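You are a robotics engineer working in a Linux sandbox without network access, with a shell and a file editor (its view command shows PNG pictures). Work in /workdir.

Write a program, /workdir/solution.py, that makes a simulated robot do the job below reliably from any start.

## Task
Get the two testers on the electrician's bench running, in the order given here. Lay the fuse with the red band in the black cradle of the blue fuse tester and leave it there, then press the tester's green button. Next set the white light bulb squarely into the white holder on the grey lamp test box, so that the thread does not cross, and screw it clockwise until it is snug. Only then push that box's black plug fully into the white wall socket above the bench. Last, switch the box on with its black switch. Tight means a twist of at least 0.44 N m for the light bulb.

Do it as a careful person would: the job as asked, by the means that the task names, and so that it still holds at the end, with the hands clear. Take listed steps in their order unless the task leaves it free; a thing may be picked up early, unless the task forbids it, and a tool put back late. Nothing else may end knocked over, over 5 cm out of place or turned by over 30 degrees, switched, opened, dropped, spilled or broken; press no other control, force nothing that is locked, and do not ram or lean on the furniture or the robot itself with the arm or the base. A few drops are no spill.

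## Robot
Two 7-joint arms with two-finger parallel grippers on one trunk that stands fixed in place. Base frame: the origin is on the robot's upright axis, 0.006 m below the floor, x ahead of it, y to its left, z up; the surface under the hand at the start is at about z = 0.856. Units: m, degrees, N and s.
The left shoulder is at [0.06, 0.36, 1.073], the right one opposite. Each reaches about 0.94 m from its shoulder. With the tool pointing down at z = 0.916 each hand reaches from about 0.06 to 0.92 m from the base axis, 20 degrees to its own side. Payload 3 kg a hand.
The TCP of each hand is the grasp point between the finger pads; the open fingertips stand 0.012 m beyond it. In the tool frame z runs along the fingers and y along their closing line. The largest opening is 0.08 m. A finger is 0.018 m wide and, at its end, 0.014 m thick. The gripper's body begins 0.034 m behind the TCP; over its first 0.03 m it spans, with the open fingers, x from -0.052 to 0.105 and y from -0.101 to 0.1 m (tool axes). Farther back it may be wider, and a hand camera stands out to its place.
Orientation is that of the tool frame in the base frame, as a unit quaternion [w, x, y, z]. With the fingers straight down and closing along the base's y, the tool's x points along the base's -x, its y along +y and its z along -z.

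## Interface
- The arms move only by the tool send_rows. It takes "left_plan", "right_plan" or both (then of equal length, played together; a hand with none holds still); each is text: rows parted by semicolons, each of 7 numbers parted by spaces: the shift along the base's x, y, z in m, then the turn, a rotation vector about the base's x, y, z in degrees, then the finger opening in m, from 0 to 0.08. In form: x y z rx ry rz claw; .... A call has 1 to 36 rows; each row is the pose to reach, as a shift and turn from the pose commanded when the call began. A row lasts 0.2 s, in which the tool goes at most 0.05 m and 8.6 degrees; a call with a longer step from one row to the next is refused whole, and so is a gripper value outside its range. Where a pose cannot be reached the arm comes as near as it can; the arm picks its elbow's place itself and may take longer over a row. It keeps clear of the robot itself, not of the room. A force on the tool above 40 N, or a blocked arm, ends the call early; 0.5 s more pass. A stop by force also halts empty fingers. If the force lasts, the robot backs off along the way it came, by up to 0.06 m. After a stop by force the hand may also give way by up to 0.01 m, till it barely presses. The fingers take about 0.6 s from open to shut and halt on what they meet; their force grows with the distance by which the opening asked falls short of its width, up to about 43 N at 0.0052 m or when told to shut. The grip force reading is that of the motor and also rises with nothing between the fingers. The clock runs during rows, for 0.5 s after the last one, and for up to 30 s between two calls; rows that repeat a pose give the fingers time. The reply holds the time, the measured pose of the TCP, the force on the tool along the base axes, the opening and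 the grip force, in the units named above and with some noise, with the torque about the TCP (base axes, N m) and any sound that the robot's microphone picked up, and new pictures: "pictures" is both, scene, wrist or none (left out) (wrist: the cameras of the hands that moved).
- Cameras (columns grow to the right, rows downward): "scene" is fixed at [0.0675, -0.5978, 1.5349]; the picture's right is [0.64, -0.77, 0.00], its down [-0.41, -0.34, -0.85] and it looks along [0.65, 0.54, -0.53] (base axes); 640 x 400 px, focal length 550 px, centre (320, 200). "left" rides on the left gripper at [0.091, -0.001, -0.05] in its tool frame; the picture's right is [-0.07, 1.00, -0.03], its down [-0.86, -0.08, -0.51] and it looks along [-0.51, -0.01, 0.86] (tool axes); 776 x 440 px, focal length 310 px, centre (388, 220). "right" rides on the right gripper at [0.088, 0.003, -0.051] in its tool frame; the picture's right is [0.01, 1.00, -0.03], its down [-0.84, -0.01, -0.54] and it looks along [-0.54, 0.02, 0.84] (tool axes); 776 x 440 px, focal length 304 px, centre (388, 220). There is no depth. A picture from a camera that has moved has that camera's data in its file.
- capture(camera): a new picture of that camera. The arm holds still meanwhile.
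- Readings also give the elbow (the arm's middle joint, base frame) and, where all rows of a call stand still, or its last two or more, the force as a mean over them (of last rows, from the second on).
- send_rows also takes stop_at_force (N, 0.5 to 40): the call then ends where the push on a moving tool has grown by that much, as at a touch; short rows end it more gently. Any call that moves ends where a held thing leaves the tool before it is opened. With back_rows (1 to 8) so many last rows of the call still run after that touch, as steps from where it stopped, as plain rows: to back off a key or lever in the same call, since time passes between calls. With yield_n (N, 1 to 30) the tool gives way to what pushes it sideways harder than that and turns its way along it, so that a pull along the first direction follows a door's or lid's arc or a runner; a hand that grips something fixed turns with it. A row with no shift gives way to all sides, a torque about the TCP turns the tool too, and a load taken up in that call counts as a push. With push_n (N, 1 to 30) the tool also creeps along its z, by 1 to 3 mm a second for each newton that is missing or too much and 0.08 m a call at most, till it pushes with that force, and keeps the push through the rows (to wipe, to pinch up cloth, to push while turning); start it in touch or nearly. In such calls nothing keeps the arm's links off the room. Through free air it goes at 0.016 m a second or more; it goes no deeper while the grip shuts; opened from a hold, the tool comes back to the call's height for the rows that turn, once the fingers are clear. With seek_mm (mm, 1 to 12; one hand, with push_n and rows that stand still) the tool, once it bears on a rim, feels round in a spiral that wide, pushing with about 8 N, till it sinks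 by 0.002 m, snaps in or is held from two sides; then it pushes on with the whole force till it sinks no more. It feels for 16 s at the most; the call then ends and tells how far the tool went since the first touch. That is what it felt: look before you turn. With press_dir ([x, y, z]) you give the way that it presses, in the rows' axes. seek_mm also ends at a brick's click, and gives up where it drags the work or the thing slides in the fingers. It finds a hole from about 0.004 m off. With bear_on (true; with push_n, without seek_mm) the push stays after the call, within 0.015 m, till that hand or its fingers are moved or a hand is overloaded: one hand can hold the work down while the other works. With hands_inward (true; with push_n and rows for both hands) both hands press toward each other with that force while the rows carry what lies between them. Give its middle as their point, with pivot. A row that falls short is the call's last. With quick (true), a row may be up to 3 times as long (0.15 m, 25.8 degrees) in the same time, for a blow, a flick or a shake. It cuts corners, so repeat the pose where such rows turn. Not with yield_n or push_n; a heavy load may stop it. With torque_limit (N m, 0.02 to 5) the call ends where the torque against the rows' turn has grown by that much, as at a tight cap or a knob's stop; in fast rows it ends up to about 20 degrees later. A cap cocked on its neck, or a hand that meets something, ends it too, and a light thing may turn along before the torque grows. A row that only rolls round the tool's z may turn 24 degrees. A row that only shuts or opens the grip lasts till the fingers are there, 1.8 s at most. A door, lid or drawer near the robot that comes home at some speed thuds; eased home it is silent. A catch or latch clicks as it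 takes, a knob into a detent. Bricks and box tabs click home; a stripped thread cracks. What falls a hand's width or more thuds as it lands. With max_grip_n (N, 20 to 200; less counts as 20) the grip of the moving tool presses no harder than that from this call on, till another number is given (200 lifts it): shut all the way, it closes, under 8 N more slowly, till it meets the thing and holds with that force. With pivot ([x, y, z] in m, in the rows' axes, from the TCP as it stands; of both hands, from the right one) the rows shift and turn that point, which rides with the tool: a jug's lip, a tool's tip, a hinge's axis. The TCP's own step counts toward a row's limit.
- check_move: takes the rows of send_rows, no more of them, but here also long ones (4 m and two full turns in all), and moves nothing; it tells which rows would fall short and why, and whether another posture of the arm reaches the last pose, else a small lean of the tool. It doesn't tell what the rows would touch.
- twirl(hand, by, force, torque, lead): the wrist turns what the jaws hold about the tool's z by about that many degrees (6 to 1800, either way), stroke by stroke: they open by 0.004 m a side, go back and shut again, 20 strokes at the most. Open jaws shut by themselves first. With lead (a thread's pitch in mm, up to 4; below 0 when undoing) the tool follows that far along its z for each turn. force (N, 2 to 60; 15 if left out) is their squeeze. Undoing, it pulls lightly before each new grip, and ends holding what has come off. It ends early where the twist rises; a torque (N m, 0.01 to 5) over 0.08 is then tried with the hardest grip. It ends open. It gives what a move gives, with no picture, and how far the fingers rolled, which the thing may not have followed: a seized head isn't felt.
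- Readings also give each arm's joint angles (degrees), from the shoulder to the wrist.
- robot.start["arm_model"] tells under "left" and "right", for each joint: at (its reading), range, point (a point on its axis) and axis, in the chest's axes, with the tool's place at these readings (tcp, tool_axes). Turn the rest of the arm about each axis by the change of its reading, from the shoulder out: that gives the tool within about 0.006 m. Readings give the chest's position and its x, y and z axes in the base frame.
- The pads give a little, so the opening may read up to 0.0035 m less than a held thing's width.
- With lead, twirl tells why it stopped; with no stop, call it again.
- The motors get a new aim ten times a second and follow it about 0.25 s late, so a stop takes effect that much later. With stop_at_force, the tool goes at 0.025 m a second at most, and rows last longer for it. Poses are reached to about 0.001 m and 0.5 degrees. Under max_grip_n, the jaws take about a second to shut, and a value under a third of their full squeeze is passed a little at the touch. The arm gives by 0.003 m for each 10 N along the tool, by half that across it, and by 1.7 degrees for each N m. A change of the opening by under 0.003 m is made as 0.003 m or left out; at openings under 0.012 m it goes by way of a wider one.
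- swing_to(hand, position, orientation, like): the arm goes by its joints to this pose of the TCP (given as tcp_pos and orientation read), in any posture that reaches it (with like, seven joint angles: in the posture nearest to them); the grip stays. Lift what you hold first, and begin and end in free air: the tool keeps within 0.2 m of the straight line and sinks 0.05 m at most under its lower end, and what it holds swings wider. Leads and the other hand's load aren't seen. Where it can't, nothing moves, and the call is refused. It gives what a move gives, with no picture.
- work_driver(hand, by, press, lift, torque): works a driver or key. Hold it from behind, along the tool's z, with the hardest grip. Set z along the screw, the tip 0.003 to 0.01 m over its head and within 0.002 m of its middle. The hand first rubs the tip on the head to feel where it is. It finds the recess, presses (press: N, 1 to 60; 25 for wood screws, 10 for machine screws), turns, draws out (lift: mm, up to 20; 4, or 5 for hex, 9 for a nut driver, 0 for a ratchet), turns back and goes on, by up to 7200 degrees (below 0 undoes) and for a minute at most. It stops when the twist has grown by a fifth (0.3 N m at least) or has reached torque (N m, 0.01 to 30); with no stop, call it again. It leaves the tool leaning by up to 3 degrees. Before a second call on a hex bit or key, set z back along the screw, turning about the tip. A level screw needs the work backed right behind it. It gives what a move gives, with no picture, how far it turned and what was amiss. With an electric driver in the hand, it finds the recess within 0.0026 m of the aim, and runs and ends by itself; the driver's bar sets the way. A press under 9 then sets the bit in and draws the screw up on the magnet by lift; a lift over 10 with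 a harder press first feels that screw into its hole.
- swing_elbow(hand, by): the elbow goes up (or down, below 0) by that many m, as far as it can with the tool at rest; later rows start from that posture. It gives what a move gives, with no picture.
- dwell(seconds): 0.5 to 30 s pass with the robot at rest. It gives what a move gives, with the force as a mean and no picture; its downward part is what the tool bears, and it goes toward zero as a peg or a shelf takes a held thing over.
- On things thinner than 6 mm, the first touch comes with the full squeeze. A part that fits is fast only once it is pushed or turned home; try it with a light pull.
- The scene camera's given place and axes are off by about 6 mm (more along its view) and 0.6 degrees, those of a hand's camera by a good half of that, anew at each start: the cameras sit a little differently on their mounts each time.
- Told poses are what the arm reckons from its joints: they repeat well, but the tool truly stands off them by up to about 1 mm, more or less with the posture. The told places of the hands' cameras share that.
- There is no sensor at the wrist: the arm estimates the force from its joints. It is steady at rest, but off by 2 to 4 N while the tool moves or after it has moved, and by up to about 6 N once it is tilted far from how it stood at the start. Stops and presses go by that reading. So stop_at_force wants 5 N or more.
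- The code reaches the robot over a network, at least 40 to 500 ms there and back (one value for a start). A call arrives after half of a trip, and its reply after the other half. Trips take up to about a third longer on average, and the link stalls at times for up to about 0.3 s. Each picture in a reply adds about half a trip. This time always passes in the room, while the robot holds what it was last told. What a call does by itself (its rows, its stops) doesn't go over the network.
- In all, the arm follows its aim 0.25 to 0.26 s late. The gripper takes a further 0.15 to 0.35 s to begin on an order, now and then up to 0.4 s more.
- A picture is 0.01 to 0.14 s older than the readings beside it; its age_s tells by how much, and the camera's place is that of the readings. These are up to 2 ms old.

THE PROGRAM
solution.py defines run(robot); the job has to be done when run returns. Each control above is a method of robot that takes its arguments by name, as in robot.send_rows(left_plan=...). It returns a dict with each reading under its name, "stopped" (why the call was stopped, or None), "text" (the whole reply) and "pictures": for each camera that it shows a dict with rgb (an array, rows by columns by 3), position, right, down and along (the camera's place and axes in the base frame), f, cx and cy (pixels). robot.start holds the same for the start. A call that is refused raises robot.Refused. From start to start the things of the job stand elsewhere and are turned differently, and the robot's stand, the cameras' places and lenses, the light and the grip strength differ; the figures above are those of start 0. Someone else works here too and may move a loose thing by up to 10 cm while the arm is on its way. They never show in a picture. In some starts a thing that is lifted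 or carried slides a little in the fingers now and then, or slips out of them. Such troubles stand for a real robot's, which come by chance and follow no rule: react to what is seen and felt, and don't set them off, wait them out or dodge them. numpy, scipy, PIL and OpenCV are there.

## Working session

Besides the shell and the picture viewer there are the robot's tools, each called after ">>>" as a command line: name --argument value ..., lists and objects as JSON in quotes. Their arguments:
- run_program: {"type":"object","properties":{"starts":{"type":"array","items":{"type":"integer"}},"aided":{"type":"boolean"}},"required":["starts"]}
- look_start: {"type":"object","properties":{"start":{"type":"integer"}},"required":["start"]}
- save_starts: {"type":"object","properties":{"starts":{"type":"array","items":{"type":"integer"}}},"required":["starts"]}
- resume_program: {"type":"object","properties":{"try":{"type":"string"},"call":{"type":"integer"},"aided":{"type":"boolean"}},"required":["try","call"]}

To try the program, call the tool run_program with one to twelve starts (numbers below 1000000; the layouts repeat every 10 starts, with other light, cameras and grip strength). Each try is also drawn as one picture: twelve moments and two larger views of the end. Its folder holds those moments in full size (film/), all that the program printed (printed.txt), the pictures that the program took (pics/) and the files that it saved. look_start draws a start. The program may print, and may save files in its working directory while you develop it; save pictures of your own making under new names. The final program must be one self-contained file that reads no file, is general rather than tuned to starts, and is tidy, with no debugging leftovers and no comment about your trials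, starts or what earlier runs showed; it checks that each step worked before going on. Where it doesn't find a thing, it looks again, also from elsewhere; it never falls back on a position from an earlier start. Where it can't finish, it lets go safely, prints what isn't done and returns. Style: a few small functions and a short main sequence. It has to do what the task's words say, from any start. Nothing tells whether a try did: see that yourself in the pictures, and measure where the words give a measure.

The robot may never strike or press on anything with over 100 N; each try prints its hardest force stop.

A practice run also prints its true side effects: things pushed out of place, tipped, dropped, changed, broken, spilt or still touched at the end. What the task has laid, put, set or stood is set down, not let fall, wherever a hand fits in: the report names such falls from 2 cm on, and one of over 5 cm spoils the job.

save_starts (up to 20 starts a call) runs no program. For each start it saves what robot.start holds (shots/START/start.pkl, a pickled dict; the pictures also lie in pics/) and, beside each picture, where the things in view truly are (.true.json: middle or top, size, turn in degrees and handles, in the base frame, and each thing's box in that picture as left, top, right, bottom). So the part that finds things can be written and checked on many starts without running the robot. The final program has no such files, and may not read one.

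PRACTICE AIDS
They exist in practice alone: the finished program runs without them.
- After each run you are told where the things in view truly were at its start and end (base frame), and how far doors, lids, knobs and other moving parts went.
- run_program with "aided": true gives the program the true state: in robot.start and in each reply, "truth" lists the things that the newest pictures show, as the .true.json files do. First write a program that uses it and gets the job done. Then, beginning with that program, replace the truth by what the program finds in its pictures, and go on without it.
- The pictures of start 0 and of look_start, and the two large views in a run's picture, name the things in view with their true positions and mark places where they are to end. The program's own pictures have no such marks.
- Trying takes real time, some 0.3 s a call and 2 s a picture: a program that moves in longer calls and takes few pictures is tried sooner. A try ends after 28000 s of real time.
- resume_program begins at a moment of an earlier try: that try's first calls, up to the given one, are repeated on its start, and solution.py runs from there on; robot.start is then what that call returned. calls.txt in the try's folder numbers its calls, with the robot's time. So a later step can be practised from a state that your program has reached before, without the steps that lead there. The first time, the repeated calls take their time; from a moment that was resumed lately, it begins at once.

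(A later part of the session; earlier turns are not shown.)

```bash
cd /workdir && ls && ls dev dev/src && wc -l dev/src/*.py && cat dev/src/a_head.py dev/src/b_vision.py
```

```text
dev
pics
runs
shots
solution.py
start0
dev:
ba.py
base.py
common.py
crop.py
dbg.py
dbg2.py
e1.py
e2.py
e3.py
e4.py
e5.py
e6.py
e7.py
e8.py
fits.py
kin.py
layouts.pkl
lg
mk
mont.py
plan.py
src
src_017
sub.py
t_find.py
tune1.py
vis.py
why.py
x0.py

dev/src:
a_head.py
b_vision.py
bb_things.py
c_arm.py
d_bench.py
e_steps.py
  109 dev/src/a_head.py
  166 dev/src/b_vision.py
   81 dev/src/bb_things.py
  255 dev/src/c_arm.py
  235 dev/src/d_bench.py
  207 dev/src/e_steps.py
 1053 total
"""Test a fuse, then fit a bulb into the lamp test box, plug the box in and switch it on.

Poses are 4 x 4 matrices in the base frame. Things are found by fitting their outlines
to the hand cameras' pictures; moves are chosen against a simple model of the room.
"""
from collections import namedtuple
from contextlib import suppress
from dataclasses import dataclass
from functools import partial
from itertools import product

import cv2
import numpy as np
from scipy import ndimage
from scipy.spatial import ConvexHull
from scipy.spatial.transform import Rotation


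class Failed(Exception):
    """An attempt at a step did not work."""


class Blocked(Failed):
    """No clear way was found for a move."""


# ---------------------------------------------------------------- geometry

def pose(place=(0, 0, 0), axes=np.eye(3)):
    matrix = np.eye(4)
    matrix[:3, :3], matrix[:3, 3] = axes, place
    return matrix


def shift(x=0.0, y=0.0, z=0.0):
    return pose((x, y, z))


def turn(x=0.0, y=0.0, z=0.0):
    """A turn by a rotation vector in degrees."""
    return pose(axes=cv2.Rodrigues(np.radians([x, y, z]))[0])


def lean(heading, pitch=0.0, roll=0.0):
    """The tool pointing down, its fingers raised by pitch toward the heading."""
    return turn(z=heading) @ turn(y=180 - pitch) @ turn(z=roll)


def place(frame):
    return frame[..., :3, 3]


def heading(vector):
    return np.degrees(np.arctan2(vector[1], vector[0]))


def apply(frame, points):
    return np.asarray(points) @ frame[:3, :3].T + frame[:3, 3]


def inverse(frame):
    return pose(-frame[:3, :3].T @ frame[:3, 3], frame[:3, :3].T)


def length(vectors):
    return np.linalg.norm(vectors, axis=-1)


def angle(one, other):
    return np.degrees(np.arctan2(length(np.cross(one, other)), np.dot(one, other)))


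def difference(start, end):
    """The shift and the rotation vector (degrees) that lead from start to end."""
    spin = Rotation.from_matrix(end[:3, :3] @ start[:3, :3].T).as_rotvec(degrees=True)
    return place(end) - place(start), spin


def line(poses, step=0.03, degrees=8.0):
    """Closely spaced poses along straight lines through the given ones, the first left out."""
    path = []
    for start, end in zip(poses, poses[1:]):
        move, spin = difference(start, end)
        count = int(max(length(move) / step, length(spin) / degrees)) + 1
        path += [pose(place(start) + part * move, (turn(*part * spin) @ start)[:3, :3])
                 for part in np.arange(1, count + 1) / count]
    return path


def lattice(low, high, spacing=1.0):
    """Points that fill a block, its corners among them."""
    axes = [np.linspace(a, b, int(np.ceil((b - a) / spacing)) + 1) for a, b in zip(low, high)]
    return np.stack(np.meshgrid(*axes), -1).reshape(-1, 3)


def lathe(profile, sides=24):
    """Points on a body of revolution about z, from (radius, height) pairs."""
    angles = (np.arange(sides) + 0.5) * 2 * np.pi / sides
    return np.array([(r * np.cos(a), r * np.sin(a), z) for r, z in profile for a in angles])


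def rounded(low, high, radius):
    """Points on the corners of a block with rounded edges."""
    middle, half = np.add(low, high) / 2, np.subtract(high, low) / 2
    octant = lattice((0, 0, 0), (1, 1, 1), 2)[1:]
    corner = half - radius + radius * octant / length(octant)[:, None]
    return np.vstack([middle + signs * corner for signs in product((-1, 1), repeat=3)])


# ---------------------------------------------------------------- vision

LIGHT, RED, BLUE = np.eye(3)
FINGER_TIP = lattice((-0.009, 0, -0.012), (0.009, 0.014, 0.012))
FINGER_ROOT = lattice((-0.01, 0.008, -0.04), (0.01, 0.026, -0.02))


def fingers(opening, shape):
    one = shape + (0, opening / 2, 0)
    return [one, one * (1, -1, 1)]


class View:
    """A picture as three tints: brightness, red against green, and blue against yellow."""

    def __init__(self, picture, camera):
        self.camera, self.focal = camera, picture["f"]
        self.centre = np.array([picture["cx"], picture["cy"]]) - 0.5
        red, green, blue = np.moveaxis(picture["rgb"] / np.median(picture["rgb"][::4, ::4], axis=(0, 1)), 2, 0)
        light = (red + green + blue) / 3
        colours = np.dstack([red - green, blue - (red + green) / 2]) / (light[..., None] + 0.15)
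        self.tints = np.float32(np.dstack([cv2.GaussianBlur(light, (0, 0), 0.6), cv2.GaussianBlur(colours, (0, 0), 1)]))

    def project(self, points):
        local = apply(inverse(self.camera), points)
        return self.centre + self.focal * local[..., :2] / np.maximum(local[..., 2:], 0.01)

    def sample(self, pixels):
        """The tints at an n x m array of pixels; NaN where nothing is seen."""
        return cv2.remap(self.tints, np.float32(pixels), None, cv2.INTER_LINEAR, borderValue=(np.nan,) * 3)

    def glows(self, middle):
        """Whether the glass round a place is bright and without any shading."""
        light = self.sample(self.project(middle + lathe([(0.014, -0.005), (0.014, 0.012)]))[None])[0] @ LIGHT
        light = light[np.isfinite(light)]
        return len(light) > 20 and light.mean() > 1.3 and light.std() < 0.025 * light.mean()

    def hide(self, points):
        cv2.fillConvexPoly(self.tints, cv2.convexHull(np.int32(self.project(points))), (np.nan,) * 3)


def part(points, tint, spacing=0.002, bare=lambda normal: True):
    """Samples along the edges of a convex part that stands out from its surround by the tint.

    A sample holds its place, the edge's direction, the normals of the faces on either side
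    (zero for a face that isn't bare), the tint and a weight.
    """
    hull, samples = ConvexHull(points), []
    normals = np.array([normal * bare(normal) for normal in hull.equations[:, :3]])
    for face, corner in product(np.flatnonzero(normals.any(1)), range(3)):
        inner, start, end = points[np.roll(hull.simplices[face], -corner)]
        normal, beyond = normals[face], normals[hull.neighbors[face, corner]]
        if normal @ beyond < 0.9999:
            along = (end - start) * np.sign(np.cross(end - start, normal) @ (start - inner))
            count = int(length(along) / spacing) + 1
            samples += [np.r_[start + (end - start) * (n + 0.5) / count, along, normal, beyond, tint,
                              length(along) / spacing / count] for n in range(count)]
    return np.array(samples)


class Match(namedtuple("Match", "evidence support frame")):
    """A fitted frame, with the sum and the share of its outline that lies on edges; true if convincing."""

    def __bool__(self):
        return bool(self.support > 0.45 and self.evidence > 12)


def best_of(matches):
    return max(matches, key=lambda match: match.evidence)


class Shape:
    """A thing's looks: its parts, and the convex body that may hide some of them."""

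    def __init__(self, body, main, *parts):
        self.planes = ConvexHull(body).equations + (0, 0, 0, 0.0005)
        self.main, self.samples = main, np.vstack([main, *parts])

    def outline(self, eye, samples):
        """Those samples that show on an outline from a place, and the directions out of it."""
        sight = eye - samples[:, :3]
        front, beyond = (np.einsum("ij,ij->i", samples[:, n:n + 3], sight) > 0 for n in (6, 9))
        samples = samples[front & ~beyond]
        start, end = (points @ self.planes[:, :3].T + self.planes[:, 3] for points in (samples[:, :3], eye))
        crossing = start / (start - end + 1e-12)
        samples = samples[np.where(start > end, crossing, 0).max(1) >= np.where(start > end, 1, crossing).min(1)]
        outward = np.cross(samples[:, :3] - eye, samples[:, 3:6])
        return samples, outward / length(outward)[:, None]

    def edges(self, frame, view, reach):
        """Look for edges up to reach pixels beside the outline.

        Gives for each sample: how its outline moves with the six freedoms of the frame,
        the edge's offset, the edge's strength (0 to 1) and the sample's weight.
        """
        camera = inverse(frame) @ view.camera
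        samples, outward = self.outline(place(camera), self.samples)
        points, rays = samples[:, :3], samples[:, :3] - place(camera)
        outward /= length(outward @ camera[:3, :2])[:, None]
        motion = outward * (view.focal / (rays @ camera[:3, 2]))[:, None]
        steps = np.arange(-reach - 1.5, reach + 1.6, 0.5)
        pixels = view.project(apply(frame, points))[:, None] + steps[:, None] * (outward @ camera[:3, :2])[:, None]
        profiles = np.sum(view.sample(pixels) * samples[:, None, 12:15], 2)
        seen = np.isfinite(profiles[:, np.abs(steps) <= 2]).all(1)
        drops = profiles[seen, :-4] - profiles[seen, 4:]
        before, drop, after, steps = drops[:, :-2], drops[:, 1:-1], drops[:, 2:], steps[3:-3]
        peaks = np.where((drop > before) & (drop >= after), np.maximum(drop, 0), 0)
        offsets = steps + np.where(peaks > 0, (after - before) / (8 * drop - 4 * before - 4 * after + 1e-6), 0)
        best = np.arange(len(drop)), np.argmax(np.tanh(peaks / 2) / (1 + (steps / reach) ** 2), 1)
        return np.c_[motion, np.cross(points, motion)][seen], offsets[best], np.minimum(peaks[best], 1), samples[seen, 15]

    def fit(self, frame, views, slack, widest=8, axes=np.eye(3)):
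        """Move the frame till the outline lies on edges; slack (mm, degrees) is its freedom along the axes."""
        modes, moved = np.kron(np.eye(2), axes) * np.r_[np.divide(slack[:3], 1000), np.radians(slack[3:])], np.zeros(6)
        for reach in np.geomspace(max(widest, 8), 2, 7).round():
            motion, offsets, strengths, weights = map(
                np.concatenate, zip(*(self.edges(frame, view, reach) for view in views)))
            motion, step = motion @ modes, np.zeros(6)
            for scale in (reach, reach / 2, reach / 3):
                trust = weights * strengths / (1 + ((offsets - motion @ step) / scale) ** 2) ** 2 / 2
                step = np.linalg.solve((motion.T * trust) @ motion + np.eye(6), (motion.T * trust) @ offsets - moved)
            moved, step = moved + step, modes @ step
            frame = frame @ shift(*step[:3]) @ turn(*np.degrees(step[3:]))
        agreement = weights @ (strengths / (1 + offsets ** 4))
        return Match(agreement - 0.35 * weights.sum(), agreement / (weights.sum() + 10), frame)


@dataclass(eq=False)
class Thing:
    name: str
    shape: Shape
    grain: float  # the step of a search for it
    rests: list  # the heights and turns in which it may lie
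    slack: tuple  # how far it may be off such a rest, in mm and degrees
    bulk: list  # the corners of blocks that enclose it, in mm

    def contrast(self, frame, view, offsets):
        """How well the main part stands out from its surround, with the frame shifted by each offset."""
        samples, outward = self.shape.outline(place(inverse(frame) @ view.camera), self.shape.main)
        if len(samples) == 0:
            return np.zeros(len(offsets))
        spread = np.searchsorted(np.cumsum(samples[:, 15]), np.linspace(0, 0.95, 20) * samples[:, 15].sum())
        inside, outside = (view.sample(view.project(offsets[:, None] + apply(frame, probes[spread])))
                           for probes in (samples[:, :3] + way * self.grain * outward for way in (-1, 1)))
        steps = np.tanh((inside - outside) @ samples[0, 12:15] / 2)
        return np.where(np.isfinite(steps), steps, 0.3).mean(1)

    def guesses(self, views, ground, low, high):
        """The likeliest frames within a rectangle on the ground frame."""
        offsets = lattice((-0.06, -0.06, 0), (0.06, 0.06, 0), self.grain)
        for height, turned in self.rests:
            frames = [ground @ pose(middle) @ turned for middle in lattice((*low, height), (*high, height), 0.115)]
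            scores = np.array([sum(self.contrast(frame, view, offsets) for view in views) for frame in frames])
            for tile in np.argsort(-scores.max(1))[:2 + len(frames) // 20]:
                yield pose(offsets[scores[tile].argmax()]) @ frames[tile]

    def fit(self, views, guesses):
        """The best match that one of the guessed frames leads to."""
        matches = []
        for frame in guesses:
            scale = max(view.focal / length(place(frame - view.camera)) for view in views)
            matches.append(self.shape.fit(frame, views, self.slack, 1.5 * self.grain * scale))
        matches.sort(key=lambda match: -match.evidence)
        return best_of(self.shape.fit(match.frame, views, self.slack) for match in matches[:4])
```

```bash
cd /workdir && cat dev/src/bb_things.py dev/src/c_arm.py
```

```text
# ---------------------------------------------------------------- the things (sizes in mm)

MM = 0.001
UPRIGHT = np.eye(4)


def rod(radius, start, end, frame=UPRIGHT, sides=24):
    return MM * apply(frame, lathe([(radius, start), (radius, end)], sides))


def slab(low, high):
    return lattice(MM * np.array(low), MM * np.array(high))


def pads_shape():
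    profile = ((-8, -5.4), (10.2, -5.4), (10.2, 9), (0, 12), (-8, 11.5))
    pads = fingers(0.08, MM * np.array([(x, y, z) for y in (0, 8.4) for x, z in profile]))
    return Shape(pads[0], *(part(pad, -8 * LIGHT) for pad in pads))


def fuse_shape():
    band, white, whole = (rod(9.05, -end, end, turn(y=90), 8) for end in (3.3, 14.8, 23.5))
    return Shape(whole, part(band, 4 * RED + 2 * BLUE, 0.001, lambda normal: abs(normal[0]) < 0.5),
                 part(white, 8 * LIGHT, 0.003, lambda normal: abs(normal[0]) < 0.5), part(whole, 25 * BLUE, 0.004))


def tester_shape():
    case = MM * rounded((-124, -19, -50), (33, 111, -9), 8)
    brass = (slab((-101.5, y, -5.5), (-68.5, y + 17.7, -5.3)) for y in (17.15, 57.15))
    return Shape(case, part(case, 4 * BLUE, 0.005), part(rod(9, -6, -1, shift(-1.5)), -5 * RED - 2 * BLUE),
                 part(slab((-15, 24, -8), (15, 94.4, -7.8)), 4 * LIGHT),
                 *(part(contact, 3 * LIGHT - 3 * BLUE) for contact in brass))


def bulb_shape():
    glass = MM * lathe([(14, -55.5), (29, -20.4), (30.2, -0.4), (23, 17.2), (11, 25)])
    return Shape(glass, part(glass, 6 * LIGHT + 12 * BLUE), part(rod(12.5, -80, -55.5), -10 * LIGHT))


def box_shape():
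    case = MM * rounded((-60, -70, -95), (140, 70, -25), 6.5)
    return Shape(case, part(case, 30 * BLUE, 0.006), part(rod(20, -25, 0), 10 * LIGHT),
                 part(rod(15.1, -0.2, 0), -6 * LIGHT), part(slab((79.4, -71, -75), (100.6, -70, -45)), -10 * LIGHT))


def plug_shape():
    body = MM * rounded((-18, -20, -12), (18, 20, 12), 6.4)
    return Shape(body, part(body, -8 * LIGHT), part(rod(5.25, 20, 34.3, shift(z=1.8) @ turn(x=90)), -8 * LIGHT))


def socket_shape():
    case = MM * rounded((0, -41.7, -41.7), (41.5, 41.7, 41.7), 2)
    holes = (rod(2.65, 0, 0.3, shift(y=y, z=-0.3) @ turn(y=90)) for y in (-9.5, 9.5))
    return Shape(case, part(case, 8 * LIGHT, 0.004), *(part(hole, -5 * LIGHT, 0.0006) for hole in holes))


def rests(height, step, tilt=UPRIGHT, span=360):
    return [(height, turn(z=yaw) @ tilt) for yaw in range(0, span, step)]


PADS = pads_shape()
SOCKET = Thing("wall socket", socket_shape(), 0.015, [(0.17, turn(z=yaw)) for yaw in (-10, 0, 10)],
               (30, 30, 15, 0, 0, 10), [((0, -42, -42), (42, 42, 42))])
FUSE = Thing("red fuse", fuse_shape(), 0.0033, rests(0.009, 30, span=180) + rests(0.051, 30, span=180),
             (10, 10, 4, 0, 3, 20), [((-25, -9, -9), (25, 9, 9))])
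TESTER = Thing("fuse tester", tester_shape(), 0.015, rests(0.05, 20), (10, 10, 3, 0, 0, 20),
               [((-125, -20, -50), (35, 112, -9)), ((-108, 11, -9), (-62, 81, 1)), ((-10, -10, -9), (10, 10, 0))])
BULB = Thing("bulb", bulb_shape(), 0.008, rests(0.08, 360) + rests(0.033, 30, turn(x=78)),
             (10, 10, 10, 10, 10, 0), [((-27, -27, -40), (27, 27, 27)), ((-13, -13, -80), (13, 13, -40))])
BOX = Thing("lamp test box", box_shape(), 0.015, rests(0.095, 15), (10, 10, 3, 0, 0, 20),
            [((-60, -70, -95), (140, 70, -25)), ((-19, -19, -25), (19, 19, 0))])
PLUG = Thing("plug", plug_shape(), 0.007, rests(0.031, 30), (10, 10, 3, 10, 10, 20),
             [((-17, -19, -12), (17, 19, 12)), ((-12, -2, -31), (12, 2, -12))])

CRADLE = shift(-0.085, 0.046, 0.001) @ turn(z=90)  # the fuse's place, from the tester's button
HOLDER = shift(z=0.06)  # the bulb's place before it is turned, from the holder's mouth
SWITCH = shift(0.09, -0.07, -0.06)  # the lever's pivot, from the holder's mouth
CORD = (0.15, 0, -0.07)  # where the cord leaves the box, from the holder's mouth
PLUGGED = shift(-0.012) @ turn(y=-90) @ turn(z=-90)  # the plug's place with its cord down, from the socket


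# ---------------------------------------------------------------- clearance

def balls(points, radius=0.0):
    return np.c_[points, np.full(len(points), radius)]


CAMERA = np.array([0.09, 0, -0.05])
HAND = np.vstack([
    balls(lattice((-0.01, -0.092, -0.1), (0.01, 0.092, -0.044), 0.024), 0.009),
    balls(lattice((-0.052, -0.016, -0.085), (-0.032, 0.016, -0.044))),
    balls([(0.093, 0, -0.068), (0.06, 0, -0.085)], 0.021),
    balls([(-0.04, -0.04, -0.127), (-0.055, -0.055, -0.127)], 0.028),
    balls([(0, 0, z) for z in np.linspace(-0.265, -0.125, 6)], 0.048)])


def swept(spheres, path):
    """The places that spheres on the tool take along a path."""
    path = np.asarray(path)
    places = spheres[:, :3] @ path[:, :3, :3].swapaxes(1, 2) + place(path)[:, None]
    return np.c_[places.reshape(-1, 3), np.tile(spheres[:, 3], len(path))]


def hand(opening):
    return np.vstack([HAND, *map(balls, fingers(opening, FINGER_ROOT))])


def clearance(spheres, blocks):
    """The smallest gap between spheres (x, y, z, radius) and blocks (frame, low, high)."""
    frames, low, high = map(np.array, zip(*blocks))
    local = frames[:, :3, :3].swapaxes(1, 2) @ (spheres.T[:3] - frames[:, :3, 3:])
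    out = np.maximum(low[..., None] - local, local - high[..., None])
    return np.min(np.linalg.norm(np.maximum(out, 0), axis=1) + np.minimum(out.max(1), 0) - spheres[:, 3])


def hand_clearance(path, opening, blocks):
    """The gap that the hand keeps along a path; the fingertips may come closer."""
    tips = balls(np.vstack(fingers(opening, FINGER_TIP)))
    return min(clearance(swept(hand(opening), path), blocks), 4 * clearance(swept(tips, path), blocks))


# ---------------------------------------------------------------- arms

Option = namedtuple("Option", "cost poses opening", defaults=[0.08])
EASY_POSTURE = np.radians([0, 20, 0, 100, 0, 55, 0])
POSTURE_SPREAD = np.radians([50, 20, 60, 20, 150, 40, 170])


class Chain:
    """An arm's kinematics, for many postures at once: each is a row of joint angles in radians."""

    def __init__(self, model, chest):
        self.zero = np.radians(model["at"])
        self.low, self.high = np.radians(model["range"]).T
        self.tool = chest @ pose(model["tcp"], np.transpose(model["tool_axes"]))
        self.hinges = [chest @ pose(point, Rotation.align_vectors(axis, (0, 0, 1))[0].as_matrix())
                       for point, axis in zip(model["point"], model["axis"])]
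        self.links = [inverse(one) @ other for one, other in zip(self.hinges, self.hinges[1:] + [self.tool])]

    def forward(self, postures):
        """The frames of the seven joints, each with its axis along z, and of the tool."""
        frames = [np.tile(self.hinges[0], (len(postures), 1, 1))]
        for link, change in zip(self.links, np.transpose(postures - self.zero)):
            spin = np.tile(np.eye(4), (len(postures), 1, 1))
            spin[:, :2, :2] = np.transpose([[np.cos(change), np.sin(change)], [-np.sin(change), np.cos(change)]])
            frames.append(frames[-1] @ spin @ link)
        return np.array(frames)

    def solve(self, goal, postures, rounds=30):
        """Postures near the given ones that reach the goal, and which of them do."""
        for _ in range(rounds):
            frames = self.forward(postures)
            axes, tools = frames[:7, :, :3, 2], frames[7]
            reached = np.abs(goal - tools).max((1, 2)) < 5e-4
            if reached.all():
                break
            error = np.c_[place(goal - tools), np.cross(tools[:, :3, :3], goal[:3, :3], axis=-2).sum(2) / 2]
            motions = np.dstack([np.cross(axes, place(tools - frames[:7])), axes]).swapaxes(0, 1)
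            change = (motions @ np.linalg.solve(motions.swapaxes(1, 2) @ motions + 1e-4 * np.eye(6), error[..., None]))
            postures = postures + change[..., 0] / np.maximum(1, np.abs(change).max(1) / 0.4)
            postures = np.clip(postures, self.low + 0.06, self.high - 0.06)
        return postures, reached

    def eased(self, postures):
        """Postures drawn a little way back from the joints' limits."""
        return 0.7 * postures + 0.3 * np.clip(postures, self.low + 0.45, self.high - 0.45)

    def follow(self, path, seeds):
        """Series of postures that follow a path, beginning near the seeds."""
        postures, reached = self.solve(path[0], seeds)
        series = postures[reached, None]
        for goal in path[1:]:
            if len(series):
                postures, reached = self.solve(goal, self.eased(series[:, -1]), 8)
                smooth = np.abs(postures - series[:, -1]).max(1) < 0.5
                series = np.hstack([series, postures[:, None]])[reached & smooth]
        return series

    def limbs(self, postures):
        """Spheres round the elbow, the forearm and the wrist."""
        elbow, wrist = self.forward(postures)[[3, 5]]
        return np.vstack([balls(np.vstack(np.linspace(place(elbow), place(wrist), 6)), 0.075),
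                          swept(balls([(0, 0, -0.07), (0, 0, 0.07)], 0.055), wrist)])

    def strain(self, postures):
        """A cost that grows near joint limits, near full stretch and with joint travel."""
        slack = np.minimum(postures - self.low, self.high - postures).min(0)
        slack[3] = min(slack[3], postures[:, 3].min() - 0.6)
        awkward = np.abs(postures - EASY_POSTURE)[:, [0, 2, 4]].mean()
        travel = np.abs(np.diff(postures, axis=0)).sum()
        return 3 * np.maximum(0.3 - slack, 0).sum() + 0.5 * awkward + 0.03 * travel


class Arm:
    """One arm with its gripper and its camera."""

    def __init__(self, robot, side):
        self.robot, self.side = robot, side
        chest = pose(robot.start["chest position"], np.transpose(robot.start["chest axes"]))
        self.chain = Chain(robot.start["arm_model"][side], chest)
        self.random = np.random.default_rng(0)
        self.mount_error = np.eye(4)
        self.opening = 0.08
        self.sounds = ""
        self.load = None
        self.read(robot.start, UPRIGHT)

    def read(self, reply, aim):
        """Take over the readings after a move to an aim; tell whether it ran to its end."""
        w, x, y, z = reply[self.side + "_orientation"]
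        self.tool = pose(reply[self.side + "_tcp_pos"], Rotation.from_quat([x, y, z, w]).as_matrix())
        self.joints = np.radians(reply[self.side + "_joint angles"])
        self.width = reply[self.side + "_gripper_width"]
        move, spin = difference(self.tool, aim)
        self.aim = self.tool if reply["stopped"] or length(move) > 0.01 or length(spin) > 4 else aim
        self.sounds += str(reply.get("heard", ""))
        return not reply["stopped"]

    def play(self, path, **limits):
        for first in range(0, len(path), 36):
            goals = path[first:first + 36]
            rows = [np.r_[(*difference(self.aim, goal), self.opening)] for goal in goals]
            plan = "; ".join(" ".join(f"{value:.5f}" for value in row) for row in rows)
            if not self.read(self.robot.send_rows(**{self.side + "_plan": plan}, **limits), goals[-1]):
                return False
        return True

    def move(self, *poses, step=0.03, degrees=7.0):
        """Go through the poses in straight lines."""
        if not self.play(line([self.aim, *poses], step, degrees)):
            raise Failed(f"the {self.side} hand was stopped on its way")

    def feel(self, goal, force, step=0.002):
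        """Go slowly toward the goal; tell whether a touch ended the move."""
        return not self.play(line([self.aim, goal], step), stop_at_force=force)

    def grip(self, opening):
        self.opening = opening
        self.play([self.aim] * 4)

    def picture(self):
        picture = self.robot.capture(camera=self.side)["pictures"][self.side]
        told = pose(picture["position"], np.transpose([picture[axis] for axis in ("right", "down", "along")]))
        return View(picture, self.tool @ self.mount_error @ inverse(self.tool) @ told)

    def look(self):
        """A picture with the fingers blanked out."""
        view = self.picture()
        for finger in fingers(self.width - 0.001, 1.1 * np.vstack([FINGER_TIP, FINGER_ROOT])):
            view.hide(apply(self.tool, finger))
        return view

    def calibrate(self):
        """Correct the camera's place by where it sees the open finger pads."""
        views = [self.picture()]
        match = best_of(PADS.fit(self.tool @ pose(offset), views, (8, 8, 8, 0.5, 0, 0.5), 20)
                        for offset in lattice((-0.004,) * 3, (0.004,) * 3))
        if not match:
            raise Failed(f"the {self.side} camera does not see the fingers")
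        self.mount_error = inverse(match.frame) @ self.tool @ self.mount_error

    def body(self, postures):
        """Spheres round the hand and the arm in these postures."""
        spheres = np.vstack([hand(self.width), *map(balls, fingers(self.width, FINGER_TIP))])
        return np.vstack([swept(spheres, self.chain.forward(postures)[7]), self.chain.limbs(postures)])

    def seeds(self):
        return np.vstack([self.joints, EASY_POSTURE + POSTURE_SPREAD * self.random.uniform(-1, 1, (24, 7))])

    def choose(self, options, blocks, from_here=False, wanted=0.02):
        """The best option that is in reach and keeps clear, with the postures along it."""
        def penalty(option, path):
            gap = hand_clearance(path, option.opening, blocks) / wanted
            return option.cost + 3 * max(0, 1 - gap) ** 2 if gap > 0.15 else np.inf

        def strain(postures):
            return self.chain.strain(postures) + 0.04 * np.abs(postures[0] - self.joints).sum()

        best, best_cost, tried = None, np.inf, 0
        for least, option in sorted(((penalty(o, o.poses), o) for o in options), key=lambda entry: entry[0]):
            if least + 0.4 >= best_cost or tried > 25:
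                break
            path = line([self.tool if from_here else option.poses[0], *option.poses])
            cost = penalty(option, path)
            if cost < best_cost:
                tried += best is not None
                for postures in sorted(self.chain.follow(path, self.seeds()[:1 if from_here else None]), key=strain):
                    if cost + strain(postures) < best_cost and clearance(self.chain.limbs(postures), blocks) > 0.005:
                        best, best_cost = (option, postures), cost + strain(postures)
        if best is None:
            raise Blocked(f"the {self.side} hand finds no clear way")
        return best

    def route(self, goal, blocks):
        """Postures between which the joints can swing freely, from here to the goal posture."""
        needed = min(0.025, clearance(self.body([self.joints, goal]), blocks) - 0.004)

        def free(start, end):
            return clearance(self.body(joint_line([start, end], 0.06)), blocks) >= needed

        trees = [[self.joints]], [[goal]]
        for _ in range(400):
            if free(trees[0][-1][-1], trees[1][-1][-1]):
                return joint_line(trees[0][-1] + trees[1][-1][::-1], 0.9)
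            for tree in trees:
                branch = tree[self.random.integers(len(tree))]
                tool = self.chain.forward(branch[-1:])[7, 0]
                aside = self.random.uniform((0.3, -0.5, 1.0), (0.5, 0.4, 1.4)) - place(tool)
                tool = shift(*aside * self.random.random(3) ** 2) @ tool
                (joints,), reached = self.chain.solve(tool, self.chain.eased(np.array(branch[-1:])))
                if reached.all() and free(branch[-1], joints):
                    tree.append(branch + [joints])
        raise Blocked(f"the {self.side} arm finds no clear way")

    def swing(self, postures):
        for joints, tool in zip(postures, self.chain.forward(postures)[7]):
            x, y, z, w = Rotation.from_matrix(tool[:3, :3]).as_quat().tolist()
            if not self.read(self.robot.swing_to(hand=self.side, position=place(tool).tolist(),
                                                 orientation=[w, x, y, z], like=np.degrees(joints).tolist()), tool):
                raise Failed(f"the {self.side} arm was stopped on its way")

    def begin(self, options, blocks, on_the_way=(), wanted=0.02):
        """Choose one of the options and swing to its first pose, clear of further blocks on the way."""
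        option, postures = self.choose(options, blocks, wanted=wanted)
        self.swing(self.route(postures[0], on_the_way or blocks))
        if option.opening != self.opening:
            self.grip(option.opening)
        return option


def joint_line(stops, step):
    """Postures at most a step apart through the given ones, the first left out."""
    return [joints for start, end in zip(stops, stops[1:])
            for joints in np.linspace(start, end, int(np.abs(end - start).max() / step) + 2)[1:]]
```

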